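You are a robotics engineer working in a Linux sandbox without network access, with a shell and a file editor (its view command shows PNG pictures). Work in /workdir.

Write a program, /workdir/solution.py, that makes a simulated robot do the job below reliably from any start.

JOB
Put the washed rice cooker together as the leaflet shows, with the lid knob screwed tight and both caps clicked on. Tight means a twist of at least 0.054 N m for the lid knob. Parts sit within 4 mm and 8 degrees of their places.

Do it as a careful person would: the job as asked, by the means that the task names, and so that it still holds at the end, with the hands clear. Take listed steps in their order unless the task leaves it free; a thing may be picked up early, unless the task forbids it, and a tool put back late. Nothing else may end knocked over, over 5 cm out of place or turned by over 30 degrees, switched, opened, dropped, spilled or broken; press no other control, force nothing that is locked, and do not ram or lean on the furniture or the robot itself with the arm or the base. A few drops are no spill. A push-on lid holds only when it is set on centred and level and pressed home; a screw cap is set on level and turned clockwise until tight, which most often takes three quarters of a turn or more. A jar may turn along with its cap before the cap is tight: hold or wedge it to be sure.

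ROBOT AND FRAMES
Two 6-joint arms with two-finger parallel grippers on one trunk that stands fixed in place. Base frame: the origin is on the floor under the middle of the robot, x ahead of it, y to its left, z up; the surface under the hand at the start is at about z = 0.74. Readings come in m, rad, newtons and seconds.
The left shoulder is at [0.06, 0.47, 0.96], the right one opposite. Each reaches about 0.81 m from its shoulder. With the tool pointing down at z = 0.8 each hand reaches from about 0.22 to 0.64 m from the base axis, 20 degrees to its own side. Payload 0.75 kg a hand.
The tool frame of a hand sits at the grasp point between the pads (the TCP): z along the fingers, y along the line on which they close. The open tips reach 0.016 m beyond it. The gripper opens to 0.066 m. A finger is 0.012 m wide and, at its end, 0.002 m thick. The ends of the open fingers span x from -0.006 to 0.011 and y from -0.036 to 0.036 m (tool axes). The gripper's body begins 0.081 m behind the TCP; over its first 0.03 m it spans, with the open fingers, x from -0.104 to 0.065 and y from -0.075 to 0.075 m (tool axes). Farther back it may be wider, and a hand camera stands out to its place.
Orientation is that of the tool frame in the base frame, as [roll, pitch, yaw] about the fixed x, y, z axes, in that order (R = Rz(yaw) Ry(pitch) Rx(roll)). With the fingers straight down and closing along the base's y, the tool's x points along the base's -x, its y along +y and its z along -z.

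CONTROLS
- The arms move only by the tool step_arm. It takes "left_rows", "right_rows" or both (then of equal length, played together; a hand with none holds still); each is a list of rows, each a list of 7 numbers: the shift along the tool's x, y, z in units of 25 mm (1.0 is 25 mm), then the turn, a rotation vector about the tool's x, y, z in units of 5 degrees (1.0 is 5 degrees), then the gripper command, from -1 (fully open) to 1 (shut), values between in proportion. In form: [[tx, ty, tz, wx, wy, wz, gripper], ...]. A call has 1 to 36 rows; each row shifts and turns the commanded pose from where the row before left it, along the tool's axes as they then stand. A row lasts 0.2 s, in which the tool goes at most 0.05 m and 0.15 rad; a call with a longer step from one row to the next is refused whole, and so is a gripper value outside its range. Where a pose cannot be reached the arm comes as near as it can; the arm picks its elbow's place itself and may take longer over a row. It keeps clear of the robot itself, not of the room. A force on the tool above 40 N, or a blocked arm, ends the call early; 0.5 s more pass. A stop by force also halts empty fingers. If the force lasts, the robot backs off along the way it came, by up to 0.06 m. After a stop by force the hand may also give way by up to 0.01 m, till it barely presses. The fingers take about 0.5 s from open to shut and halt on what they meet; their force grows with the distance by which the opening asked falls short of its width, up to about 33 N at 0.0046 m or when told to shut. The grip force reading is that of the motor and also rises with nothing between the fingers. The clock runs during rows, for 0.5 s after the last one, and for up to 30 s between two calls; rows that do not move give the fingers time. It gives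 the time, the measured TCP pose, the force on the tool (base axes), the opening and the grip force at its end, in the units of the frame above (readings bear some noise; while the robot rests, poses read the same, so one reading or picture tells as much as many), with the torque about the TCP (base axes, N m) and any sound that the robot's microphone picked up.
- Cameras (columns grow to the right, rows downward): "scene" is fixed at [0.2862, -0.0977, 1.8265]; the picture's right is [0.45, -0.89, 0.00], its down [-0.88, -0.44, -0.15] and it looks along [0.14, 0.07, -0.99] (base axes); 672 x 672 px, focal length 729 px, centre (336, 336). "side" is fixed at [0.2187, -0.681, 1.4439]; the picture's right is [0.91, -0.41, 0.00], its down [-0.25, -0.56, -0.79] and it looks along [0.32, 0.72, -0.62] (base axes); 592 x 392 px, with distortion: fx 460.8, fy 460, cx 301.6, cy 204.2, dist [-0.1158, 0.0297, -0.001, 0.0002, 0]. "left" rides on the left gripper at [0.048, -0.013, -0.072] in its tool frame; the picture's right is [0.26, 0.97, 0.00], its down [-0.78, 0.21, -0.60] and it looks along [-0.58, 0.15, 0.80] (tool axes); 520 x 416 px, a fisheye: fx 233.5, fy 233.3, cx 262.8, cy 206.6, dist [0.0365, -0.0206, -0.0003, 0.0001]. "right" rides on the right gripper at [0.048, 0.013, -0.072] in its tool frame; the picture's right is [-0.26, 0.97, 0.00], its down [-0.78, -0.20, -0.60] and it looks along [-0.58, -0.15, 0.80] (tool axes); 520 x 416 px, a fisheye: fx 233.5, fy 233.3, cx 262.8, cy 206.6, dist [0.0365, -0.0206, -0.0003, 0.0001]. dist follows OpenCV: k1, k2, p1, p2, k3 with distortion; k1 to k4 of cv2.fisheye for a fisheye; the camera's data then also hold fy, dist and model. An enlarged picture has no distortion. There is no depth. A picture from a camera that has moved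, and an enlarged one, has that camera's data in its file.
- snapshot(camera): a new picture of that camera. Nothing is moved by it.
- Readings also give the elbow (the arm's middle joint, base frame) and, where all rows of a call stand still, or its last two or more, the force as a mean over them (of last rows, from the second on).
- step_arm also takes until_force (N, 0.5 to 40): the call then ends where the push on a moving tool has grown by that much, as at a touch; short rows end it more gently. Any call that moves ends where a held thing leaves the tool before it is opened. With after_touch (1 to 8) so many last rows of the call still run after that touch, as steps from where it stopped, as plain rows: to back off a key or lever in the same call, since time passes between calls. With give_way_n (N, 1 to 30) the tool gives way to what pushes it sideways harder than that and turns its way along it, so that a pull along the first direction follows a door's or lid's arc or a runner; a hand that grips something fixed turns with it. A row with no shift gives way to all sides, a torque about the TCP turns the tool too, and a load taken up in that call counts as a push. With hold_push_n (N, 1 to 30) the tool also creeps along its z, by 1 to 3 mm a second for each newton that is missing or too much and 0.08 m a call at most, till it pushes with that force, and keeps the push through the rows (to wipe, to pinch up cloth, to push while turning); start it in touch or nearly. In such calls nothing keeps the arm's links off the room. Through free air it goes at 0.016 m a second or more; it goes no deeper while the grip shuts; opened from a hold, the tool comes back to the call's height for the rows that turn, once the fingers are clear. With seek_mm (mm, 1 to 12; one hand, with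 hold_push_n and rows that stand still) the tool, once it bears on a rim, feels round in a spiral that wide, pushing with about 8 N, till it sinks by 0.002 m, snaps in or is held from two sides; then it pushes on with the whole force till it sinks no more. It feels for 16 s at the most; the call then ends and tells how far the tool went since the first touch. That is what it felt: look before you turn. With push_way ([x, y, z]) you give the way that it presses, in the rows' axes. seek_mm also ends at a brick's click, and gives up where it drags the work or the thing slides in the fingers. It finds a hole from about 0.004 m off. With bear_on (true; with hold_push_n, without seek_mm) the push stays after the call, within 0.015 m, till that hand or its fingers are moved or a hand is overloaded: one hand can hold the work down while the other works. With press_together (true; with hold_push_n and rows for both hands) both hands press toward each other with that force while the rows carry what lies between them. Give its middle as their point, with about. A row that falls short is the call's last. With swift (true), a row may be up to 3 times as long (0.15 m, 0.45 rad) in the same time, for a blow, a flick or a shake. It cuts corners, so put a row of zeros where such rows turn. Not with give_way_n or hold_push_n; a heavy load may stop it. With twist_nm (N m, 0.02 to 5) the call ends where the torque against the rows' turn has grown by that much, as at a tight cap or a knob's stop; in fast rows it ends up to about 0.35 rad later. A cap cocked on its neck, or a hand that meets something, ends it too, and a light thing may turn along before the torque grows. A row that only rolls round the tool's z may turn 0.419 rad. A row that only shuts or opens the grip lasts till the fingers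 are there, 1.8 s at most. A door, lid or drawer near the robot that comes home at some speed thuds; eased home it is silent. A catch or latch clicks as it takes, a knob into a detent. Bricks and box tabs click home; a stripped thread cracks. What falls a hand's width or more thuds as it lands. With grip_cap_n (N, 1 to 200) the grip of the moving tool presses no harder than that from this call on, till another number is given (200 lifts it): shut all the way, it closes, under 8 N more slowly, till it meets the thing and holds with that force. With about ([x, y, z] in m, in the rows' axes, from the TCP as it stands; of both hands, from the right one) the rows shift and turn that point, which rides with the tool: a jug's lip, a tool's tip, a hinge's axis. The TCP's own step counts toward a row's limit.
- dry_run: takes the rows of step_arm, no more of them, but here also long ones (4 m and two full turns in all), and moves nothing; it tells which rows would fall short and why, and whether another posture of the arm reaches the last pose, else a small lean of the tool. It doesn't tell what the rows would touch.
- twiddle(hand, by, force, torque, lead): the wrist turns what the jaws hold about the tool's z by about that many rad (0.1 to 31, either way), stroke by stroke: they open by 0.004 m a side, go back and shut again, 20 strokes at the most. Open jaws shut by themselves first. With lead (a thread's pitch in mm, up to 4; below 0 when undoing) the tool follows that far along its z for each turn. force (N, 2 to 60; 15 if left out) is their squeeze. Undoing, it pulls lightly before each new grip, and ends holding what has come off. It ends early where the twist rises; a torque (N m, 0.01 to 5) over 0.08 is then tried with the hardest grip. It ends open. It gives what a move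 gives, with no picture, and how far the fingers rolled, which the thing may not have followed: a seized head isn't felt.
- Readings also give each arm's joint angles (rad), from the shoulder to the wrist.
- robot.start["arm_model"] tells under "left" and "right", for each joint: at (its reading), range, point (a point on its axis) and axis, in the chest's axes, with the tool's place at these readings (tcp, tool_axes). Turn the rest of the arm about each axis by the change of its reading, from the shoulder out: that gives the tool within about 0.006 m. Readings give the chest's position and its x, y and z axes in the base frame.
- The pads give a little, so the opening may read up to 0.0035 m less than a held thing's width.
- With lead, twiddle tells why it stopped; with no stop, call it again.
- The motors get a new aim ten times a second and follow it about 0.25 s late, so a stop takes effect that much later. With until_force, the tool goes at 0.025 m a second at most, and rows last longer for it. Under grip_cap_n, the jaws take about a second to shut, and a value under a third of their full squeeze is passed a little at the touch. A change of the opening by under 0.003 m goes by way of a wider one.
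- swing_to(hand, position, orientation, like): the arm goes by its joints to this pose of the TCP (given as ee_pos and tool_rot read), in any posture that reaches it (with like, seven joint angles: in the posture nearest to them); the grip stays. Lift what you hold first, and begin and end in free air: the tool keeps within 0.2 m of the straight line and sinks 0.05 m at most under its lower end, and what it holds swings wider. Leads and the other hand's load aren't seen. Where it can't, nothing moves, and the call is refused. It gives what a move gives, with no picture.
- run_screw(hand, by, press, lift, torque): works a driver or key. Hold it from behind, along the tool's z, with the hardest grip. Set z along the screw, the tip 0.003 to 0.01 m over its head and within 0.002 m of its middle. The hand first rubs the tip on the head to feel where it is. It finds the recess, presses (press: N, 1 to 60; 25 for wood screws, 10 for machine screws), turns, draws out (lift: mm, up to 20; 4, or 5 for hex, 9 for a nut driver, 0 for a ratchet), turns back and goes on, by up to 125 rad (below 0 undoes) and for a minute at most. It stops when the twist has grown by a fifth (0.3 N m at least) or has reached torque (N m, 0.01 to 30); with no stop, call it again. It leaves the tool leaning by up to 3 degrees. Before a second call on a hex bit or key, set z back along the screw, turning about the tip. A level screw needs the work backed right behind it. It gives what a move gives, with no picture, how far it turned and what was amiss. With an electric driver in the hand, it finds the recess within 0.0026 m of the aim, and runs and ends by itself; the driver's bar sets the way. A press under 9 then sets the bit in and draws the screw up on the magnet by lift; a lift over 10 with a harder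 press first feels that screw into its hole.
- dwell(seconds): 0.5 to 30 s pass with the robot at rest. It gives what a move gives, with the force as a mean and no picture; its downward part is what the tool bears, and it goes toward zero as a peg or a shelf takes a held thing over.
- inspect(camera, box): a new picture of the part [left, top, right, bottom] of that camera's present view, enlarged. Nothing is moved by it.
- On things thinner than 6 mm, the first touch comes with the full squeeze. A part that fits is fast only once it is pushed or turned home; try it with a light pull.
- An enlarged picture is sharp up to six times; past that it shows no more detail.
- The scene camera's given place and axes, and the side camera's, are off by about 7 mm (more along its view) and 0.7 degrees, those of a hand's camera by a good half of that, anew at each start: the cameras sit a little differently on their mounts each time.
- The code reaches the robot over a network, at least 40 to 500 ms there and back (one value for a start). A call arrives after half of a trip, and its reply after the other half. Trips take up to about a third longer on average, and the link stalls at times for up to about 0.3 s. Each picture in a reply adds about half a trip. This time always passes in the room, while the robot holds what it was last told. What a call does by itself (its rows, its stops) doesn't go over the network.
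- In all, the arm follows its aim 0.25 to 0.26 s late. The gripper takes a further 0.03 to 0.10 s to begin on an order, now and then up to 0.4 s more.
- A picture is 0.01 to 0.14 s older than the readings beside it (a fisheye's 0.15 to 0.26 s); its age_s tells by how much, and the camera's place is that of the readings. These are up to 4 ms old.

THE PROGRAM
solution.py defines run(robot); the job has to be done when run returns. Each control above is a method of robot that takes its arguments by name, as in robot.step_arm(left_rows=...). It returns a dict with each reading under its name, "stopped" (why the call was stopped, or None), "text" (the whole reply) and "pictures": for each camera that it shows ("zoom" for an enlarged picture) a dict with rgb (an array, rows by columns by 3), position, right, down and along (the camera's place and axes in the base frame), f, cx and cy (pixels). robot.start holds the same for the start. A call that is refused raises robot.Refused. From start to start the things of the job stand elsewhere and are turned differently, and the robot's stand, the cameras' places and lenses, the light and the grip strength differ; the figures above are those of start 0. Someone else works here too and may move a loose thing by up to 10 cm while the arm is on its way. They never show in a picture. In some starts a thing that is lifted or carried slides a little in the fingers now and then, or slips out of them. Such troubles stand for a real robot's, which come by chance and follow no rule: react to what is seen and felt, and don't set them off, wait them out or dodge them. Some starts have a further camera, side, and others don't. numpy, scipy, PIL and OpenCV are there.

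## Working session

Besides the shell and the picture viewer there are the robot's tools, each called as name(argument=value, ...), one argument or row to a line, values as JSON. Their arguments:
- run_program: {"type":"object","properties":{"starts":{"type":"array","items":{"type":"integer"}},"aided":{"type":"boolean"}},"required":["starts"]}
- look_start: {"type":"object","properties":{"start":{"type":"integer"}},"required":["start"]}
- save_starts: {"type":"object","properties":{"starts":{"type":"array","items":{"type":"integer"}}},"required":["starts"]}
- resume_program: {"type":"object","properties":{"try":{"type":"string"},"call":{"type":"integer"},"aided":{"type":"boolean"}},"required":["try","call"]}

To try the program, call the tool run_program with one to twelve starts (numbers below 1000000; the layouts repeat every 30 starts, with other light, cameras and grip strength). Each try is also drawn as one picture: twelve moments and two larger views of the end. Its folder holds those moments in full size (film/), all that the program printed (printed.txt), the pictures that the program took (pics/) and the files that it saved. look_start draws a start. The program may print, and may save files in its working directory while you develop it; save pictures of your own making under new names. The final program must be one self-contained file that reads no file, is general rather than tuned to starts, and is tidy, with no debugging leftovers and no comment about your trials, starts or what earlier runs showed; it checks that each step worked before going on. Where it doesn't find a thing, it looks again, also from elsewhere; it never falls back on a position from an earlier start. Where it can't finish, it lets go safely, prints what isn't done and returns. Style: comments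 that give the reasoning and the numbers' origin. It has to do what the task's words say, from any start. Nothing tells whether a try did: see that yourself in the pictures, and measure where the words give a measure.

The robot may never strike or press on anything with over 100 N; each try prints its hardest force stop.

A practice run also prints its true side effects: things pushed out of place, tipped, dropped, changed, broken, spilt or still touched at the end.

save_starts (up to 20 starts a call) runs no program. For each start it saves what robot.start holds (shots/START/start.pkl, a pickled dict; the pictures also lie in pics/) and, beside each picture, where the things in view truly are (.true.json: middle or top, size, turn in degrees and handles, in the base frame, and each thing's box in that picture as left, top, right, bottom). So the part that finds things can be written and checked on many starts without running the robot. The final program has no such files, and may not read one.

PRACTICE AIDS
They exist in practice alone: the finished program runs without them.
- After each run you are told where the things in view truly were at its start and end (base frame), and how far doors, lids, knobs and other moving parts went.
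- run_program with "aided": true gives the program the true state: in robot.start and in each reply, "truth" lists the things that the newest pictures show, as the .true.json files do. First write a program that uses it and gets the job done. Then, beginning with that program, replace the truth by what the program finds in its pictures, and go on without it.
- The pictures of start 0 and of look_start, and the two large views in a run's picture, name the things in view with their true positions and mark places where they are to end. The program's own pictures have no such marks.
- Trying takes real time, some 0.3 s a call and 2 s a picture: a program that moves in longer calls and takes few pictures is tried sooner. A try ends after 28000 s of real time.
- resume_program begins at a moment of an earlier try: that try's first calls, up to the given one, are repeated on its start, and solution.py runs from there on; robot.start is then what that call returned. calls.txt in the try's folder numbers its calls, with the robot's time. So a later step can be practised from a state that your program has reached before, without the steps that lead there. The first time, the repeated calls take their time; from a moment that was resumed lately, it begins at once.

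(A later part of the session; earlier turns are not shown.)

```bash
cd /workdir; cat $(ls -d runs/*|tail -1)/notes.txt | cut -c1-400
```

```text
[1 2s] [ 0.8  0.6  1.2 -0.4  1.   0.7]
[29 14s] joint 4 moves [31, 11, 1, 6, 1, 4, 5, 4, 1, 2, 4, 0, -7, 0, -13, 0, 0, -5, -5, 0, 0, -28, 17, -19, 2, -9, 5]
[29 14s]     others [1 3 4 9 7] [ 0 10 -2 -5  7]
[35 18s]    slow [-12, 19, -17, -2, -2, -1]
[62 29s] joint 2 moves [39, 7, 5, 2, 0, 5, 2, 0, 1, 0, 0, -5, 0, -2, -1, 0, -11, -7, 0, 0, -3, -28, 17, -19, 4, -4, 9]
[62 29s]     others [ 0  2  7  9 11] [ 0  2 -2  7  4]
[68 34s]    slow [-23, 16, -25, 13, -18, 9]
[95 44s] joint 0 moves [37, 2, 3, 4, 3, 2, 4, 3, 4, 0, -2, -4, -1, -2, -4, -1, -4, -2, -5, -5, -2, -30, 25, -25, 7, -5, 7]
[95 44s]     others [2 5 5 4 3] [ 2 16 -4 -2  4]
[101 49s]    slow [-26, 28, -26, 8, -7, 7]
[128 60s] joint 3 moves [31, 11, 0, 0, 5, 3, 0, 9, 2, 0, 0, -2, 0, 0, -9, -3, 0, -9, -2, 0, -5, -24, 19, -21, 0, -4, 11]
[128 60s]     others [2 1 5 6 3] [ 2  1  4 -6 -2]
[134 63s]    slow [-28, 28, -28, 9, -11, 9]
[147 68s] joint 1 [[  0  -2   0   0   0   0   0   0   0   0   0   0   0]
 [  2   2   2   5   2   0   0   7   1 -29  21 -23  24]
 [  1   0   0   0   0   0   2   0   0   0   2   0   3]
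 [  7   0   0   3  -3   0  -2   4   0  -2   0   0  -4]
 [ -2   0  -4   4   0  -4  -3   7  -2   0  -2   0  -5]
 [ -5   0   0   0   0   0   1  -1   0   0   0   0   1]]
[150 70s] [array([0, 2, 2, 0, 0, 0]), array([0, 2, 0, 0, 2, 0]), array([0, 0, 0, 0, 0, 0])]
[150 70s] end
```

```bash
cd /workdir && ls . src dev exp runs && wc -l src/*.py dev/*.py && cat src/10_math.py src/20_shape.py
```

```text
.:
dev
exp
pics
runs
shots
solution.py
src
start0
t1.py
t2.py
t3.py
t4.py
t5.py
t6.py
t7.py
t8.py
t9.py
v

dev:
__pycache__
arm.pkl
b2.py
ba.py
base.py
build.py
cooker.json
hook.py
joints.py
kin.py
models.py
mont.py
show.py
sim.py
truth.py
world.json

exp:
e1.py
e2.py
e3.py
e4.py
e5.py

runs:
001_start0
004_start0
005_start0
006_start0
007_start1
008_start1
008_start2
009_start1
010_start23
011_start23
012_start0
013_start23
014_start0

src:
10_math.py
20_shape.py
30_view.py
40_arm.py
50_things.py
55_room.py
60_cell.py
70_plan.py
  100 src/10_math.py
  165 src/20_shape.py
  202 src/30_view.py
  239 src/40_arm.py
   70 src/50_things.py
   64 src/55_room.py
  141 src/60_cell.py
  167 src/70_plan.py
   33 dev/b2.py
   36 dev/ba.py
   36 dev/base.py
    4 dev/build.py
   82 dev/hook.py
   17 dev/joints.py
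   83 dev/kin.py
   19 dev/models.py
   12 dev/mont.py
    5 dev/show.py
   28 dev/sim.py
   15 dev/truth.py
 1518 total
import copy
import itertools

import cv2
import numpy as np
from scipy.optimize import least_squares
from scipy.spatial import ConvexHull
from scipy.spatial.transform import Rotation

MM = 1e-3
DEG = np.pi / 180
X, Y, Z = np.eye(3)


# ---------------------------------------------------------------- poses

def turn(vector):
    return cv2.Rodrigues(np.asarray(vector, float))[0]


def turn_vector(matrix):
    return Rotation.from_matrix(matrix[:3, :3]).as_rotvec()


def turns(axis, angles):
    """Rotation matrices about one axis."""
    cross = np.cross(np.eye(3), axis)
    angles = np.asarray(angles, float)[..., None, None]
    return np.eye(3) + np.sin(angles) * cross + (1 - np.cos(angles)) * (cross @ cross)


def frame(rotation=np.eye(3), place=(0, 0, 0)):
    """A pose, or a stack of poses."""
    pose = np.zeros(np.broadcast_shapes(rotation.shape[:-2], np.shape(place)[:-1]) + (4, 4))
    pose[..., :3, :3], pose[..., :3, 3], pose[..., 3, 3] = rotation, place, 1
    return pose


def shift(vector):
    return frame(place=vector)


def spin(vector):
    return frame(turn(vector))


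def inverse(pose):
    back = pose[..., :3, :3].swapaxes(-1, -2)
    return frame(back, -(back @ pose[..., :3, 3:])[..., 0])


def carry(pose, points):
    if pose.ndim > 2:
        return points @ pose[..., :3, :3].swapaxes(-1, -2) + pose[..., None, :3, 3]
    return np.asarray(points, float) @ pose[:3, :3].T + pose[:3, 3]


def nudged(pose, step):
    """The pose shifted by step[:3] and turned about its own origin by step[3:], in the outer axes."""
    return frame(turn(step[3:]) @ pose[:3, :3], pose[:3, 3] + step[:3])


def gap(a, b):
    """The step that takes pose a to pose b (see nudged)."""
    return np.r_[b[:3, 3] - a[:3, 3], turn_vector(b[:3, :3] @ a[:3, :3].T)]


def norm(vectors):
    return np.linalg.norm(vectors, axis=-1)


def unit(vectors):
    return vectors / (norm(vectors)[..., None] + 1e-12)


def dot(a, b):
    return (a * b).sum(-1)


def heading(vector):
    return np.arctan2(vector[..., 1], vector[..., 0])


def wrap(angle, period=2 * np.pi):
    return (angle + period / 2) % period - period / 2


def tilt(pose):
    return np.arccos(np.clip(pose[..., 2, 2], -1, 1))



def between(a, b, count):
    """Poses on the straight way from a to b, without a."""
    return np.array([nudged(a, gap(a, b) * share) for share in np.arange(1, count + 1) / count])


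def tool_pose(place, course, lean=0.0):
    """Fingers down, then leant so that they point along the course. The hand's camera is on the near side."""
    return frame(turns(Z, course) @ turns(Y, np.pi - lean), place)

# ---------------------------------------------------------------- shapes

def cuboid(x0, x1, y0, y1, z0, z1):
    return [[(x0, y0, z), (x1, y0, z), (x1, y1, z), (x0, y1, z)] for z in (z0, z1)]


class Shape:
    """A rigid thing as the edges that a picture shows of it and the solids that hide them.

    Sizes are given in mm. An edge sample is a row of: point, tangent, the normals of the two faces
    that meet there, and the radius to which the edge is rounded.
    """

    def __init__(self):
        self.edges, self.blocks, self.cones, self.turned = np.zeros((0, 13)), [], [], []
        self.skin = np.zeros((0, 3))  # points on its surface

    def add_edge(self, points, tangent, face_a, face_b, radius):
        columns = [np.broadcast_to(c, points.shape) for c in (points, tangent, face_a, face_b)]
        self.edges = np.vstack([self.edges, np.column_stack(columns + [np.full(len(points), radius)])])

    def convex(self, ends, radius, spacing, sign):
        """Adds the edges of the solid between two like polygons and gives its planes."""
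        a, b = np.array(ends, float) * MM
        n = len(a)
        faces = [a, b] + [np.array([a[i], a[(i + 1) % n], b[(i + 1) % n], b[i]]) for i in range(n)]
        normals = [unit(np.cross(f[1] - f[0], f[2] - f[0]) * 1e6) for f in faces]
        normals = [m * np.sign(m @ (f[0] - np.vstack([a, b]).mean(0))) for m, f in zip(normals, faces)]
        for i in range(n if spacing else 0):
            j = (i + 1) % n
            for p, q, f, g in ((a[i], a[j], 0, i + 2), (b[i], b[j], 1, i + 2), (a[j], b[j], i + 2, j + 2)):
                count = max(1, int(norm(q - p) / MM / spacing + 0.37))
                share = 0.08 + 0.84 * (np.arange(count) + 0.5) / count
                self.add_edge(p + share[:, None] * (q - p), unit(q - p), sign * normals[f], sign * normals[g],
                              radius * MM)
        return np.array([[*m, m @ f[0]] for m, f in zip(normals, faces)])

    def block(self, ends, radius=0.0, hollow=None, spacing=1.5):
        outer = self.convex(ends, radius, spacing, 1)
        inner = None
        if hollow is not None:
            inner = self.convex(hollow, 0, spacing, -1)
            # The hollow's mouth lies in a face of the block, which is one of the faces at its edges.
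            for plane in outer:
                for columns in (slice(6, 9), slice(9, 12)):
                    at_mouth = abs(self.edges[:, :3] @ plane[:3] - plane[3]) < 1e-6
                    self.edges[at_mouth & (self.edges[:, columns] @ plane[:3] < -0.999), columns] = plane[:3]
                inner[abs(inner - plane).max(1) < 1e-6, 3] += 1
            inner[:, 3] += 0.05 * MM
        self.blocks.append((outer, inner))
        low, high = np.array(ends, float) * MM
        rings = np.linspace(low, high, 5)
        self.skin = np.vstack([self.skin, np.linspace(rings, np.roll(rings, 1, 1), 4, False).reshape(-1, 3)])
        return self

    def hull(self, points):
        """A solid that only hides things."""
        self.blocks.append((ConvexHull(np.array(points, float) * MM).equations * [1, 1, 1, -1], None))
        return self

    def lathe(self, profile, at=(0, 0), count=48):
        """A turned solid about z. The profile (r, z, rounding) runs outward below and inward on top.

        A corner without a rounding shows no usable edge.
        """
        corners = np.array([p[:2] for p in profile], float) * MM
        along = unit(np.diff(corners, axis=0) * 1e3)
        outward = np.column_stack([along[:, 1], -along[:, 0]])
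        angle = np.arange(count) * 2 * np.pi / count
        radial = np.column_stack([np.cos(angle), np.sin(angle), 0 * angle])
        middle = np.array([*at, 0]) * MM
        for i in range(1, len(profile) - 1):
            if len(profile[i]) == 3:
                faces = [radial * r + Z * z for r, z in outward[i - 1:i + 1]]
                self.add_edge(middle + radial * corners[i, 0] + Z * corners[i, 1], np.cross(Z, radial), *faces,
                              profile[i][2] * MM)
        self.cones += [(middle, *p, *q) for p, q in zip(corners, corners[1:])]
        self.turned.append((middle, np.vstack([corners[:1] * [0, 1], corners, corners[-1:] * [0, 1]])))
        self.skin = np.vstack([self.skin] + [middle + r * radial[::count // 16] + z * Z for r, z in corners if r])
        return self

    def distance(self, points):
        """From each point to the solid, below zero inside. Off a block's corners it comes out a little short."""
        least = np.full(len(points), np.inf)
        for outer, inner in self.blocks:
            away = (points @ outer[:, :3].T - outer[:, 3]).max(1)
            if inner is not None:
                away = np.maximum(away, (inner[:, 3] - points @ inner[:, :3].T).min(1))
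            least = np.minimum(least, away)
        for middle, corners in self.turned:
            r, z = norm(points[:, :2] - middle[:2]), points[:, 2]
            square, inside = np.full(len(points), np.inf), np.zeros(len(points), bool)
            for (r0, z0), (dr, dz) in zip(corners, np.diff(corners, axis=0)):
                if dr or dz:
                    share = np.clip(((r - r0) * dr + (z - z0) * dz) / (dr * dr + dz * dz), 0, 1)
                    square = np.minimum(square, (r - r0 - share * dr) ** 2 + (z - z0 - share * dz) ** 2)
                if dz:
                    inside ^= ((z > z0) != (z > z0 + dz)) & (r < r0 + (z - z0) * dr / dz)
            least = np.minimum(least, np.where(inside, -1, 1) * np.sqrt(square))
        return least

    def hides(self, eye, points):
        ray = points - eye
        end = 1 - 0.3 * MM / norm(ray)
        hidden = np.zeros(len(points), bool)

        def span(planes):
            rate = ray @ planes[:, :3].T + 1e-12
            meet = (planes[:, 3] - planes[:, :3] @ eye) / rate
            return (np.where(rate < 0, meet, 0).max(1).clip(0),
                    np.minimum(np.where(rate > 0, meet, 1).min(1), end))

        for outer, inner in self.blocks:
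            enter, leave = span(outer)
            hit = enter < leave
            if inner is not None:
                free_from, free_to = span(inner)
                hit &= (free_from > enter) | (free_to < leave)
            hidden |= hit
        for middle, r0, z0, r1, z1 in self.cones:
            start = eye - middle
            if abs(z1 - z0) < 1e-6:
                t = (z0 - start[2]) / (ray[:, 2] + 1e-12)
                r = norm(start[:2] + t[:, None] * ray[:, :2])
                hidden |= (t > 0) & (t < end) & ((r - r0) * (r - r1) < 0)
                continue
            slope = (r1 - r0) / (z1 - z0)
            r_start, r_rate = r0 + slope * (start[2] - z0), slope * ray[:, 2]
            a = dot(ray[:, :2], ray[:, :2]) - r_rate ** 2 + 1e-15
            b = ray[:, :2] @ start[:2] - r_start * r_rate
            square = b * b - a * (start[:2] @ start[:2] - r_start ** 2)
            for root in (-1, 1):
                t = (-b + root * np.sqrt(abs(square))) / a
                z = start[2] + t * ray[:, 2]
                hidden |= (square > 0) & (t > 0) & (t < end) & ((z - z0) * (z - z1) < 0)
        return hidden

    def outline(self, eye):
        """Edge points and tangents as seen from the eye, a point just outside of each, and whether
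        the edge faces the eye at all and is a border of the silhouette."""
        point, tangent, a, b, radius = np.split(self.edges, [3, 6, 9, 12], axis=1)
        sight = unit(point - eye)
        shows_a, shows_b = dot(a, sight) < 0, dot(b, sight) < 0
        middle = unit(a + b)
        # On a rounded edge the silhouette lies where the sight line grazes the rounding.
        graze = unit(np.cross(tangent, sight))
        graze *= np.sign(dot(graze, middle))[:, None]
        border = shows_a != shows_b
        seen = point + radius * (np.where(border[:, None], graze, middle) - middle / dot(middle, a)[:, None])
        rows = [(seen, tangent, point + 0.15 * MM * middle, shows_a | shows_b, border)]
        for centre, r0, z0, r1, z1 in self.cones:
            if z1 - z0 > max(2 * abs(r1 - r0), 4 * MM) and min(r0, r1) > 0:
                start = eye - centre
                cosine = (r0 + (r1 - r0) / (z1 - z0) * (start[2] - z0)) / (norm(start[:2]) + 1e-9)
                share = np.linspace(0.2, 0.8, int(np.clip((z1 - z0) / (2 * MM) + 0.37, 3, 10)))[:, None]
                for side in (-1, 1):
                    angle = heading(start) + side * np.arccos(np.clip(cosine, -1, 1))
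                    radial = np.array([np.cos(angle), np.sin(angle), 0])
                    low, high = centre + r0 * radial + z0 * Z, centre + r1 * radial + z1 * Z
                    line = low + share * (high - low)
                    there = np.full(len(line), abs(cosine) < 0.95)
                    rows.append((line, 0 * line + unit(high - low), line + 0.15 * MM * radial, there, there))
        return [np.concatenate(column) for column in zip(*rows)]
```

```bash
cd /workdir && cat src/30_view.py src/40_arm.py
```

```text
# ---------------------------------------------------------------- pictures

PIXEL_ORIGIN = 0.5  # the cameras' data count from a pixel's corner, arrays from its middle
EDGE_STEP = 0.12  # a step in brightness of this share counts as half an edge


class Lens:
    """A camera's projection and its pose in the world."""

    def __init__(self, picture):
        self.size = np.array(picture['rgb'].shape[1::-1])
        self.focal = np.array([picture['f'], picture.get('fy', picture['f'])])
        self.centre = np.array([picture['cx'], picture['cy']]) - PIXEL_ORIGIN
        self.fisheye = picture.get('model') == 'fisheye'
        self.dist = np.array(picture.get('dist', np.zeros(5)), float)
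        axes = np.column_stack([picture['right'], picture['down'], picture['along']])
        self.pose = frame(Rotation.from_matrix(axes).as_matrix(), picture['position'])

    @property
    def eye(self):
        return self.pose[:3, 3]

    def pixels(self, points):
        local = (points - self.eye) @ self.pose[:3, :3]
        k = self.dist
        if self.fisheye:
            off_axis = norm(local[..., :2]) + 1e-12
            angle = np.arctan2(off_axis, local[..., 2])
            flat = local[..., :2] * (angle * np.polyval([*k[3::-1], 1], angle ** 2) / off_axis)[..., None]
        else:
            flat = local[..., :2] / np.maximum(local[..., 2:], 1e-4)
            flat = flat * np.polyval([k[1], k[0], 1], np.minimum(dot(flat, flat), 1.5))[..., None]
        return flat * self.focal + self.centre

    def rays(self, pixels):
        """Sight lines through pixels of a picture without distortion."""
        flat = (np.asarray(pixels, float) - self.centre) / self.focal
        return np.concatenate([flat, np.ones_like(flat[..., :1])], -1) @ self.pose[:3, :3].T

    def on_level(self, pixels, height):
        ray = self.rays(pixels)
        return self.eye + ray * ((height - self.eye[2]) / ray[..., 2:])

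    def box_around(self, point, radius):
        """The square of the picture that holds a ball, moved inside the borders; None if the ball is out of view."""
        middle = self.pixels(point)
        if (point - self.eye) @ self.pose[:3, 2] < 0.01 or not self.shows(middle):
            return None
        half = np.clip(self.focal[0] * np.arctan(radius / norm(point - self.eye)), 20, self.size.min() / 2 - 1)
        middle = np.clip(middle, half, self.size - half)
        return [int(b) for b in (*(middle - half), *(middle + half))]

    def shows(self, pixels, margin=3):
        inside = ((pixels > margin) & (pixels < self.size - 1 - margin)).all(-1)
        if self.fisheye:
            inside &= norm(pixels - self.centre) < 1.08 * self.focal[0]  # the picture's round border
        return inside


def sample(image, pixels):
    flat = np.ascontiguousarray(pixels.reshape(len(pixels), -1, 2), np.float32)
    values = cv2.remap(image, flat, None, cv2.INTER_LINEAR, borderMode=cv2.BORDER_REPLICATE)
    return values.reshape(pixels.shape[:-1] + image.shape[2:])


class View(Lens):
    """A picture prepared for finding edges. `screens` lists (shape, pose) of what may stand in the way."""

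    def __init__(self, picture):
        super().__init__(picture)
        self.rgb = np.ascontiguousarray(picture['rgb'])
        self.screens = []
        # In the logarithm an edge in shadow is as strong as in the light; the offset keeps the grain down.
        self.tone = np.log(cv2.GaussianBlur(self.rgb.astype(np.float32), (0, 0), 0.8) + 14)
        self.blurred = {}

    def slopes(self, blur):
        """Gradients along columns and rows, of the brightness and of two colour differences."""
        if blur not in self.blurred:
            mix = np.array([[0.33, 0.34, 0.33], [1.0, -1.0, 0], [0.4, 0.4, -0.8]], np.float32)
            image = cv2.GaussianBlur(self.tone @ mix.T, (0, 0), blur)
            scale = np.hypot(blur, 1.2) * 2.5 / 8  # a sharp step of 1 then gives a slope of about 1
            self.blurred[blur] = [cv2.Sobel(image, -1, 1 - i, i, scale=scale) for i in (0, 1)]
        return self.blurred[blur]

    def strength(self, pixels, normals, blur):
        """How clearly an edge with these normals shows at these pixels, from 0 to nearly 1."""
        by_x, by_y = (sample(s, pixels) for s in self.slopes(blur))
        normals = normals.reshape(len(normals), *[1] * (pixels.ndim - 2), 2).astype(np.float32)
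        across = norm(by_x * normals[..., :1] + by_y * normals[..., 1:])
        along = norm(by_y * normals[..., :1] - by_x * normals[..., 1:])
        step = np.maximum(across - along, 0)
        return step / (step + EDGE_STEP)

    def edges(self, shape, pose, spacing=3.0):
        """The visible edge samples of a shape: their index, world points, pixels and normals in the picture."""
        eye = carry(inverse(pose), self.eye)
        point, tangent, outside, facing, _ = shape.outline(eye)
        world = carry(pose, point)
        pixels = self.pixels(world)
        index = np.flatnonzero(facing & self.shows(pixels))
        index = index[~shape.hides(eye, outside[index])]
        for other, place in self.screens:
            if other is not shape and len(index):
                back = inverse(place)
                index = index[~other.hides(carry(back, self.eye), carry(back @ pose, outside[index]))]
        along = unit(self.pixels(world[index] + 1e-4 * tangent[index] @ pose[:3, :3].T) - pixels[index])
        # Samples that crowd in the picture tell nothing new.
        cell = np.column_stack([pixels[index] // spacing, abs(along[:, 0]) > 0.7])
        first = np.sort(np.unique(cell, axis=0, return_index=True)[1])
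        index, along = index[first], along[first]
        return index, world[index], pixels[index], along[:, ::-1] * [1, -1]

    def match(self, pixels, normals, reach):
        """For each sample: the offset along its normal to the likeliest edge within reach, and its strength."""
        blur = 0.7 if reach < 7 else 1.5 if reach < 16 else 3.0
        offsets = np.linspace(-reach, reach, 25)
        lines = pixels[:, None] + offsets[:, None] * normals[:, None]
        aside = normals[:, None, ::-1] * [1, -1] * (1 + blur)
        profile = sum(self.strength(lines + k * aside, normals, blur) for k in (-1, 0, 1)) / 3
        left, here, right = profile[:, :-2], profile[:, 1:-1], profile[:, 2:]
        worth = here * ((here >= left) & (here > right)) * np.exp(-1.5 * (offsets[1:-1] / reach) ** 2)
        best = np.arange(len(pixels)), worth.argmax(1)
        between = (right - left)[best] / (2 * (2 * here - left - right)[best] + 1e-9)
        return offsets[1:-1][best[1]] + np.clip(between, -0.5, 0.5) * reach / 12, here[best] * (worth[best] > 0)

    def rates(self, world, normals, origin):
        """Pixels along each normal per step (see nudged) of a pose with this origin."""
        here = self.pixels(world)
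        by_shift = np.column_stack([dot(self.pixels(world + 1e-5 * axis) - here, normals) for axis in (X, Y, Z)]) / 1e-5
        return np.hstack([by_shift, np.cross(world - origin, by_shift)])

    def scale(self, point):
        """Pixels per metre at that point."""
        return self.focal[0] / norm(point - self.eye)


class Fit:
    """A pose found in pictures: how well the edges agree (0 to 1) and what they tell of it (an inverse covariance)."""

    def __init__(self, pose, score, info, count):
        self.pose, self.score, self.info, self.count = pose, score, info, count


def refine(views, shape, pose, spread, reaches=(12, 8, 5, 3, 3), anchor=None):
    """Moves a shape (or one for each view) onto the edges in the views.

    `spread` is the doubt (3 shifts, 3 turns) about the anchor pose.
    """
    shapes = shape if isinstance(shape, list) else [shape] * len(views)
    anchor = pose if anchor is None else anchor
    prior = np.diag(np.asarray(spread, float) ** -2)
    info, weight = np.zeros((6, 6)), np.zeros(0)
    for reach in reaches:
        rows = []
        for view, shape in zip(views, shapes):
            _, world, pixels, normals = view.edges(shape, pose)
            if len(world):
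                rows.append((view.rates(world, normals, pose[:3, 3]), *view.match(pixels, normals, reach)))
        if not rows:
            return Fit(pose, 0.0, info, 0)
        rates, offsets, strength = (np.concatenate(column) for column in zip(*rows))
        step, pull = np.zeros(6), prior @ gap(pose, anchor)
        for width in (1.0, 0.6, 0.4, 0.3, 0.3):
            weight = strength / (1 + ((offsets - rates @ step) / max(width * reach, 1.2)) ** 2) ** 2
            # Neighbouring samples share their error, so all of them count as some 40 with a pixel of noise.
            trust = weight * min(1, 80 / len(weight)) / max(1, reach / 5) ** 2
            info = rates.T @ (rates * trust[:, None])
            step = np.linalg.solve(info + prior, rates.T @ (offsets * trust) + pull)
        pose = nudged(pose, step)
    return Fit(pose, weight.mean(), info, len(weight))


def slides(view, shape, pose, radius, count=3, level=False):
    """The best few poses among shifts of up to `radius` across the view (or along the level, as on a table)."""
    _, world, pixels, normals = view.edges(shape, pose, spacing=6)
    if len(world) < 6:
        return []
    keep = np.unique(np.linspace(0, len(world) - 1, 160).astype(int))
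    middle = world.mean(0)
    span = max(radius * view.scale(middle), 4)
    pitch = max(span / 24, 2.0)
    ticks = np.arange(-int(span / pitch), int(span / pitch) + 1) * pitch
    moves = np.stack(np.meshgrid(ticks, ticks), -1)
    blur = 1.5 if pitch < 3 else 3.0 if pitch < 6 else 5.0
    worth = view.strength(pixels[keep, None, None] + moves, normals[keep], blur).mean(0)
    peaks = np.argwhere(worth >= cv2.dilate(worth, np.ones((3, 3))))
    peaks = peaks[np.argsort(-worth[tuple(peaks.T)])[:count]]
    basis = np.array([X, Y]) if level else np.linalg.svd((middle - view.eye)[None])[2][1:]
    rate = (view.pixels(middle + 1e-4 * basis) - view.pixels(middle)) / 1e-4
    return [(worth[tuple(p)], shift(moves[tuple(p)] @ np.linalg.inv(rate) @ basis) @ pose) for p in peaks]


def locate(views, shape, guesses, spread, radius, count=3, level=False):
    """The best fit of a shape near any of the guessed poses. The search runs in the first view."""
    starts = [s for guess in guesses for s in slides(views[0], shape, guess, radius, count, level)]
    starts = [pose for _, pose in sorted(starts, key=lambda s: -s[0])[:count]] or guesses[:1]
    fits = [refine(views, shape, start, spread, (14, 9, 6, 4)) for start in starts]
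    best = max(fits, key=lambda f: f.score)
    return refine(views, shape, best.pose, spread, (5, 3, 3), anchor=starts[fits.index(best)])



# ---------------------------------------------------------------- arms

# Link lengths from robot.start["arm_model"]: the upper arm is 0.3 m long with a 0.06 m kink.
UPPER_ARM, KINK, FOREARM, HAND = np.hypot(0.3, 0.06), np.arctan2(0.06, 0.3), 0.3, 0.1997
REAL_JOINTS = [0, 1, 3, 4, 5, 6]  # the third of the seven readings is a dummy
# Half of the way that a joint's aim must go back before the joint follows, as measured; a little short, so
# that making up for it never overshoots. The shoulder's grows with the arm's reach.
PLAY = np.array([2.2, 3.0, 3.0, 2.5, 3.5, 2.5]) * 1e-3
SHOULDER_PLAY_PER_M = 0.032
# How far the true arm may be from the read one: joint zeros, sag (shoulder, elbow, wrist), base, tool.
ARM_DOUBT = np.r_[0.03, 0.02, 0.02, 0.07, 0.03, 0.03, 0.02, 0.01, 0.01, [0.015] * 3, [0.006] * 3, [0.002] * 3, [0.007] * 3]
OPEN = 0.066
PAD = np.array([2.5, 0, 10]) * MM  # the middle of the pads' front part, in the tool's axes


def finger_edges(width):
    """The sharp edges of both fingers that the hand's camera sees, measured in its pictures."""
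    shape = Shape()
    lines = [((-2.4, 0, 16), (-22.1, 5.5, -40), 24), ((-2.4, 0, 16), (7.3, 0, 16), 6),
             ((7.3, 1.9, 16), (14.6, 17.8, -20), 18)]
    for side in (-1, 1):
        for start, end, count in lines:
            start, end = (np.array([start, end]) * MM + Y * width / 2) * [1, side, 1]
            shape.add_edge(np.linspace(start, end, count + 2)[1:-1], unit(end - start), X, X, 0)
    return shape


def finger_screen(width):
    """A little more than what the fingers hide from the hand's camera."""
    tip = [(-3.4, -0.7, 17), (8.3, -0.7, 17), (8.3, 3, 17), (-3.4, 3, 17),
           (-23, 4.7, -40), (-24, 27, -40), (20, 29.5, -40), (22, 4.7, -40)]
    root = [(-17, 3, -22), (19, 3, -22), (19, 21, -22), (31, 5, -38), (31, 29, -38), (32, 6, -52), (32, 30, -52),
            (-29, 5, -52), (-29, 30, -52), (-20, 7, -85), (20, 7, -85), (-20, 30, -85), (20, 30, -85)]
    shape = Shape()
    for side, corners in itertools.product((-1, 1), (tip, root)):
        shape.hull((np.array(corners) + Y * width / MM / 2) * [1, side, 1])
    return shape


class Arm:
    """One arm. Joints are as they are read; `pose` and `solve` go between them and where the fingers truly are."""

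    def __init__(self, robot, name):
        self.robot, self.name = robot, name
        self.sign = -1 if name == 'left' else 1
        model = robot.start['arm_model'][name]
        self.shoulder = np.array(robot.start['chest position']) + model['point'][1]
        self.low, self.high = np.array(model['range'])[REAL_JOINTS].T
        self.low[4] = 0.12  # a wrist that stays bent one way never passes its singular pose
        self.base, self.mount = np.eye(4), np.eye(4)
        self.sightings = []
        self.set_errors(np.zeros(len(ARM_DOUBT)))
        self.slack = np.zeros(6)  # where each joint's aim lies in its play, from -1 to 1
        self.opening = OPEN
        self.take_reading(robot.start)
        self.lens = Lens(robot.start['pictures'][name])
        self.camera = inverse(self.read_pose) @ self.lens.pose

    # -- geometry

    def links(self, joints):
        """The elbow, the wrist and the tool's pose of an arm without errors, in the base frame."""
        q = np.moveaxis(joints, -1, 0)
        waist = turns(Z, self.sign * q[0])
        elbow = self.shoulder + UPPER_ARM * (waist @ turns(Y, q[1] + KINK))[..., 2]
        fore = waist @ turns(Y, q[1] + q[2])
        wrist = elbow + FOREARM * fore[..., 2]
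        hand = fore @ turns(Z, self.sign * q[3]) @ turns(Y, q[4]) @ turns(Z, self.sign * q[5])
        return elbow, wrist, frame(hand, wrist + HAND * hand[..., 2])

    def unfold(self, pose):
        """The joints of an arm without errors for a pose in the base frame."""
        wrist = pose[..., :3, 3] - HAND * pose[..., :3, 2] - self.shoulder
        span = norm(wrist)
        rise = np.arccos(np.clip((UPPER_ARM ** 2 + span ** 2 - FOREARM ** 2) / (2 * UPPER_ARM * span), -1, 1))
        bend = np.arccos(np.clip((span ** 2 - UPPER_ARM ** 2 - FOREARM ** 2) / (2 * UPPER_ARM * FOREARM), -1, 1))
        upper = np.arctan2(norm(wrist[..., :2]), wrist[..., 2]) - rise
        hand = (turns(Z, heading(wrist)) @ turns(Y, upper + bend)).swapaxes(-1, -2) @ pose[..., :3, :3]
        return np.stack([self.sign * heading(wrist), upper - KINK, bend + KINK, self.sign * heading(hand[..., 2]),
                         tilt(hand), self.sign * np.arctan2(hand[..., 2, 1], -hand[..., 2, 0])], -1)

    def set_errors(self, errors):
        self.errors = errors
        self.origin = nudged(np.eye(4), errors[9:15]) @ self.base
        self.tool = nudged(np.eye(4), errors[15:])

    def bent(self, joints):
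        """What each joint truly has more than it reads: its zero's error and its sag under the arm's weight."""
        upper, fore = joints[..., 1] + KINK, joints[..., 1] + joints[..., 2]
        hand = np.sin(fore) * np.cos(joints[..., 4]) + np.cos(fore) * np.sin(joints[..., 4]) * np.cos(joints[..., 3])
        more = np.zeros(joints.shape) + self.errors[:6]
        more[..., 1] += self.errors[6] * (0.5 * np.sin(upper) + 0.3 * np.sin(fore) - 0.5)
        more[..., 2] += self.errors[7] * (np.sin(fore) - 1 + 0.2 * hand)
        more[..., 4] += self.errors[8] * hand
        return more

    def pose(self, joints=None):
        joints = self.joints if joints is None else joints
        return self.origin @ self.links(joints + self.bent(joints))[2] @ self.tool

    def solve(self, poses):
        true = self.unfold(inverse(self.origin) @ poses @ inverse(self.tool))
        return true - self.bent(true - self.bent(true))

    def room(self, joints):
        """How far the joints are from their ends and the elbow from straight (rad); below zero is out of reach."""
        straight = KINK + 0.17 + max(0, -self.errors[2])
        return np.minimum(np.minimum(joints - self.low, self.high - joints).min(-1) - 0.04, joints[..., 2] - straight)

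    def learn(self, joints, fit):
        """Takes in a sighting of the fixed things, which showed them at fit.pose instead of at the origin."""
        # The model can't follow the arm more closely than 0.4 mm and 0.1 degrees at the hand.
        seen = inverse(fit.pose) @ self.pose(joints)
        lever = np.eye(6)
        lever[:3, 3:] = np.cross(seen[:3, 3], np.eye(3))
        doubt = lever @ np.linalg.inv(fit.info + np.eye(6)) @ lever.T + np.diag([0.4 * MM] * 3 + [0.1 * DEG] * 3) ** 2
        self.sightings.append((joints, seen, np.linalg.cholesky(np.linalg.inv(doubt)).T))

        def misfit(errors):
            self.set_errors(errors)
            return np.concatenate([errors / ARM_DOUBT] + [w @ gap(s, self.pose(q)) for q, s, w in self.sightings])

        self.set_errors(least_squares(misfit, self.errors, x_scale=ARM_DOUBT, loss='soft_l1', f_scale=2.5).x)

    # -- moves

    def take_reading(self, reply):
        self.reply = reply
        # The pose is given more finely than the joints are.
        rotation = Rotation.from_euler('xyz', reply[self.name + '_tool_rot']).as_matrix()
        self.read_pose = frame(rotation, reply[self.name + '_ee_pos'])
        self.joints = self.unfold(self.read_pose)
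        self.width = reply[self.name + '_width']

    def play(self, joints):
        return PLAY + np.eye(6)[1] * SHOULDER_PLAY_PER_M * norm((self.links(joints)[1] - self.shoulder)[:2])

    def row(self, step=np.zeros(6)):
        return [*map(float, step[:3] / 0.025), *map(float, step[3:] / (5 * DEG)), float(1 - 2 * self.opening / OPEN)]

    def send(self, rows, **options):
        """Plays rows. Gives why they were stopped, if they were."""
        for first in range(0, len(rows), 36):
            self.take_reading(self.robot.step_arm(**{self.name + '_rows': rows[first:first + 36]}, **options))
            if self.reply['stopped']:
                return self.reply['stopped']
        return None

    def follow(self, path, pace=0.045, rest=1, **options):
        """Goes through the joint postures of the path, at most `pace` metres a row, making up for the joints' play."""
        start, slack = self.joints, self.slack.copy()
        path = np.vstack([start, path])
        path = np.vstack([start] + [np.linspace(a, b, int(abs(b - a).max() / 0.02) + 2)[1:]
                                    for a, b in zip(path, path[1:])])
        aims, turned = [start + self.play(start) * slack], start
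        for joints in path[1:]:
            moved = abs(joints - turned) > 6e-4
            slack = np.where(moved, np.sign(joints - turned), slack)
            turned = np.where(moved, joints, turned)
            aims.append(joints + self.play(joints) * slack)
        aims = np.array(aims)
        poses = self.links(aims)[2]
        steps = np.array([gap(a, b) for a, b in zip(poses, poses[1:])])
        cost = np.max([norm(steps[:, :3]) / pace, norm(steps[:, 3:]) / min(0.14, 6 * pace),
                       abs(np.diff(aims, axis=0)).max(1) / 0.2], 0)
        way = np.r_[0, np.cumsum(cost + 1e-9)]
        # The first and the last row of a long way are half as long, which spares what is carried a jolt.
        sizes = np.ones(int(np.ceil(way[-1]))) if way[-1] < 3 else np.r_[0.5, np.ones(int(way[-1])), 0.5]
        marks = np.r_[0, np.cumsum(sizes)] / sizes.sum() * way[-1]
        poses = self.links(np.column_stack([np.interp(marks, way, column) for column in aims.T]))[2]
        rows = [self.row(gap(np.eye(4), inverse(a) @ b)) for a, b in zip(poses, poses[1:])]
        stopped = self.send(rows + [self.row()] * rest, **options)
        self.slack = np.zeros(6) if stopped else slack
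        return stopped

    def line(self, pose, **options):
        """Goes straight to the pose."""
        here = self.pose()
        return self.follow(self.solve(between(here, pose, int(norm(gap(here, pose)[:3]) / 0.01) + 1)), **options)

    def settle(self, pose, within=0.5 * MM, tries=3):
        """Corrects what the soft joints left over. A hand that is a little low stays so: it would have to come back."""
        for _ in range(tries):
            miss = gap(self.pose(), pose)
            if norm(miss[:2]) < within and abs(miss[2]) < 4 * within and norm(miss[3:]) < 0.8 * DEG:
                break
            miss[2] = miss[2] if abs(miss[2]) > 4 * within else -0.6 * MM
            miss[3:] *= norm(miss[3:]) > 0.6 * DEG
            self.follow([self.solve(nudged(self.pose(), miss))])
        return gap(self.pose(), pose)

    def set_fingers(self, opening, **options):
        self.opening = float(np.clip(opening, 0, OPEN))
        return self.send([self.row()] * 2, **options)

    # -- the hand's camera

    def eye_pose(self, tool=None):
        return (self.pose() if tool is None else tool) @ self.mount @ self.camera

    def view(self, box=None):
        """A picture, placed by the arm's model."""
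        if box is None:
            picture = self.robot.snapshot(camera=self.name)['pictures'][self.name]
        else:
            picture = self.robot.inspect(camera=self.name, box=[int(b) for b in box])['pictures']['zoom']
        view = View(picture)
        view.pose = self.pose() @ self.mount @ inverse(self.read_pose) @ view.pose
        view.screens = [(finger_screen(self.width), self.pose())]
        return view

    def close_view(self, point, radius):
        """An enlarged picture of a ball in the world, if the camera has it in view."""
        self.lens.pose = self.eye_pose()
        box = self.lens.box_around(point, radius)
        return None if box is None else self.view(box)

    def find_fingers(self):
        """The camera sits a few millimetres off on its mount; the fingers in its pictures tell how."""
        views, shapes = [], []
        for opening in (0.028, OPEN):
            self.set_fingers(opening)
            view = self.view(FINGER_BOX)
            view.pose, view.screens = inverse(self.pose()) @ view.pose, []
            views.append(view)
            shapes.append(finger_edges(self.width))
        spread = [4 * MM] * 3 + [0.4 * DEG] * 3
        starts = [pose for depth in (-4, 0, 4) for _, pose in
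                  slides(views[0], shapes[0], shift(unit(PAD - views[0].eye) * depth * MM), 9 * MM, 2)]
        fit = max((refine(views, shapes, start, spread, (20, 14, 9, 6, 4, 3), np.eye(4)) for start in starts),
                  key=lambda f: f.score)
        if fit.score > 0.4:
            self.mount = inverse(fit.pose) @ self.mount
        return fit


FINGER_BOX = (150, 90, 380, 320)  # the part of a hand's picture that holds the open fingers
```

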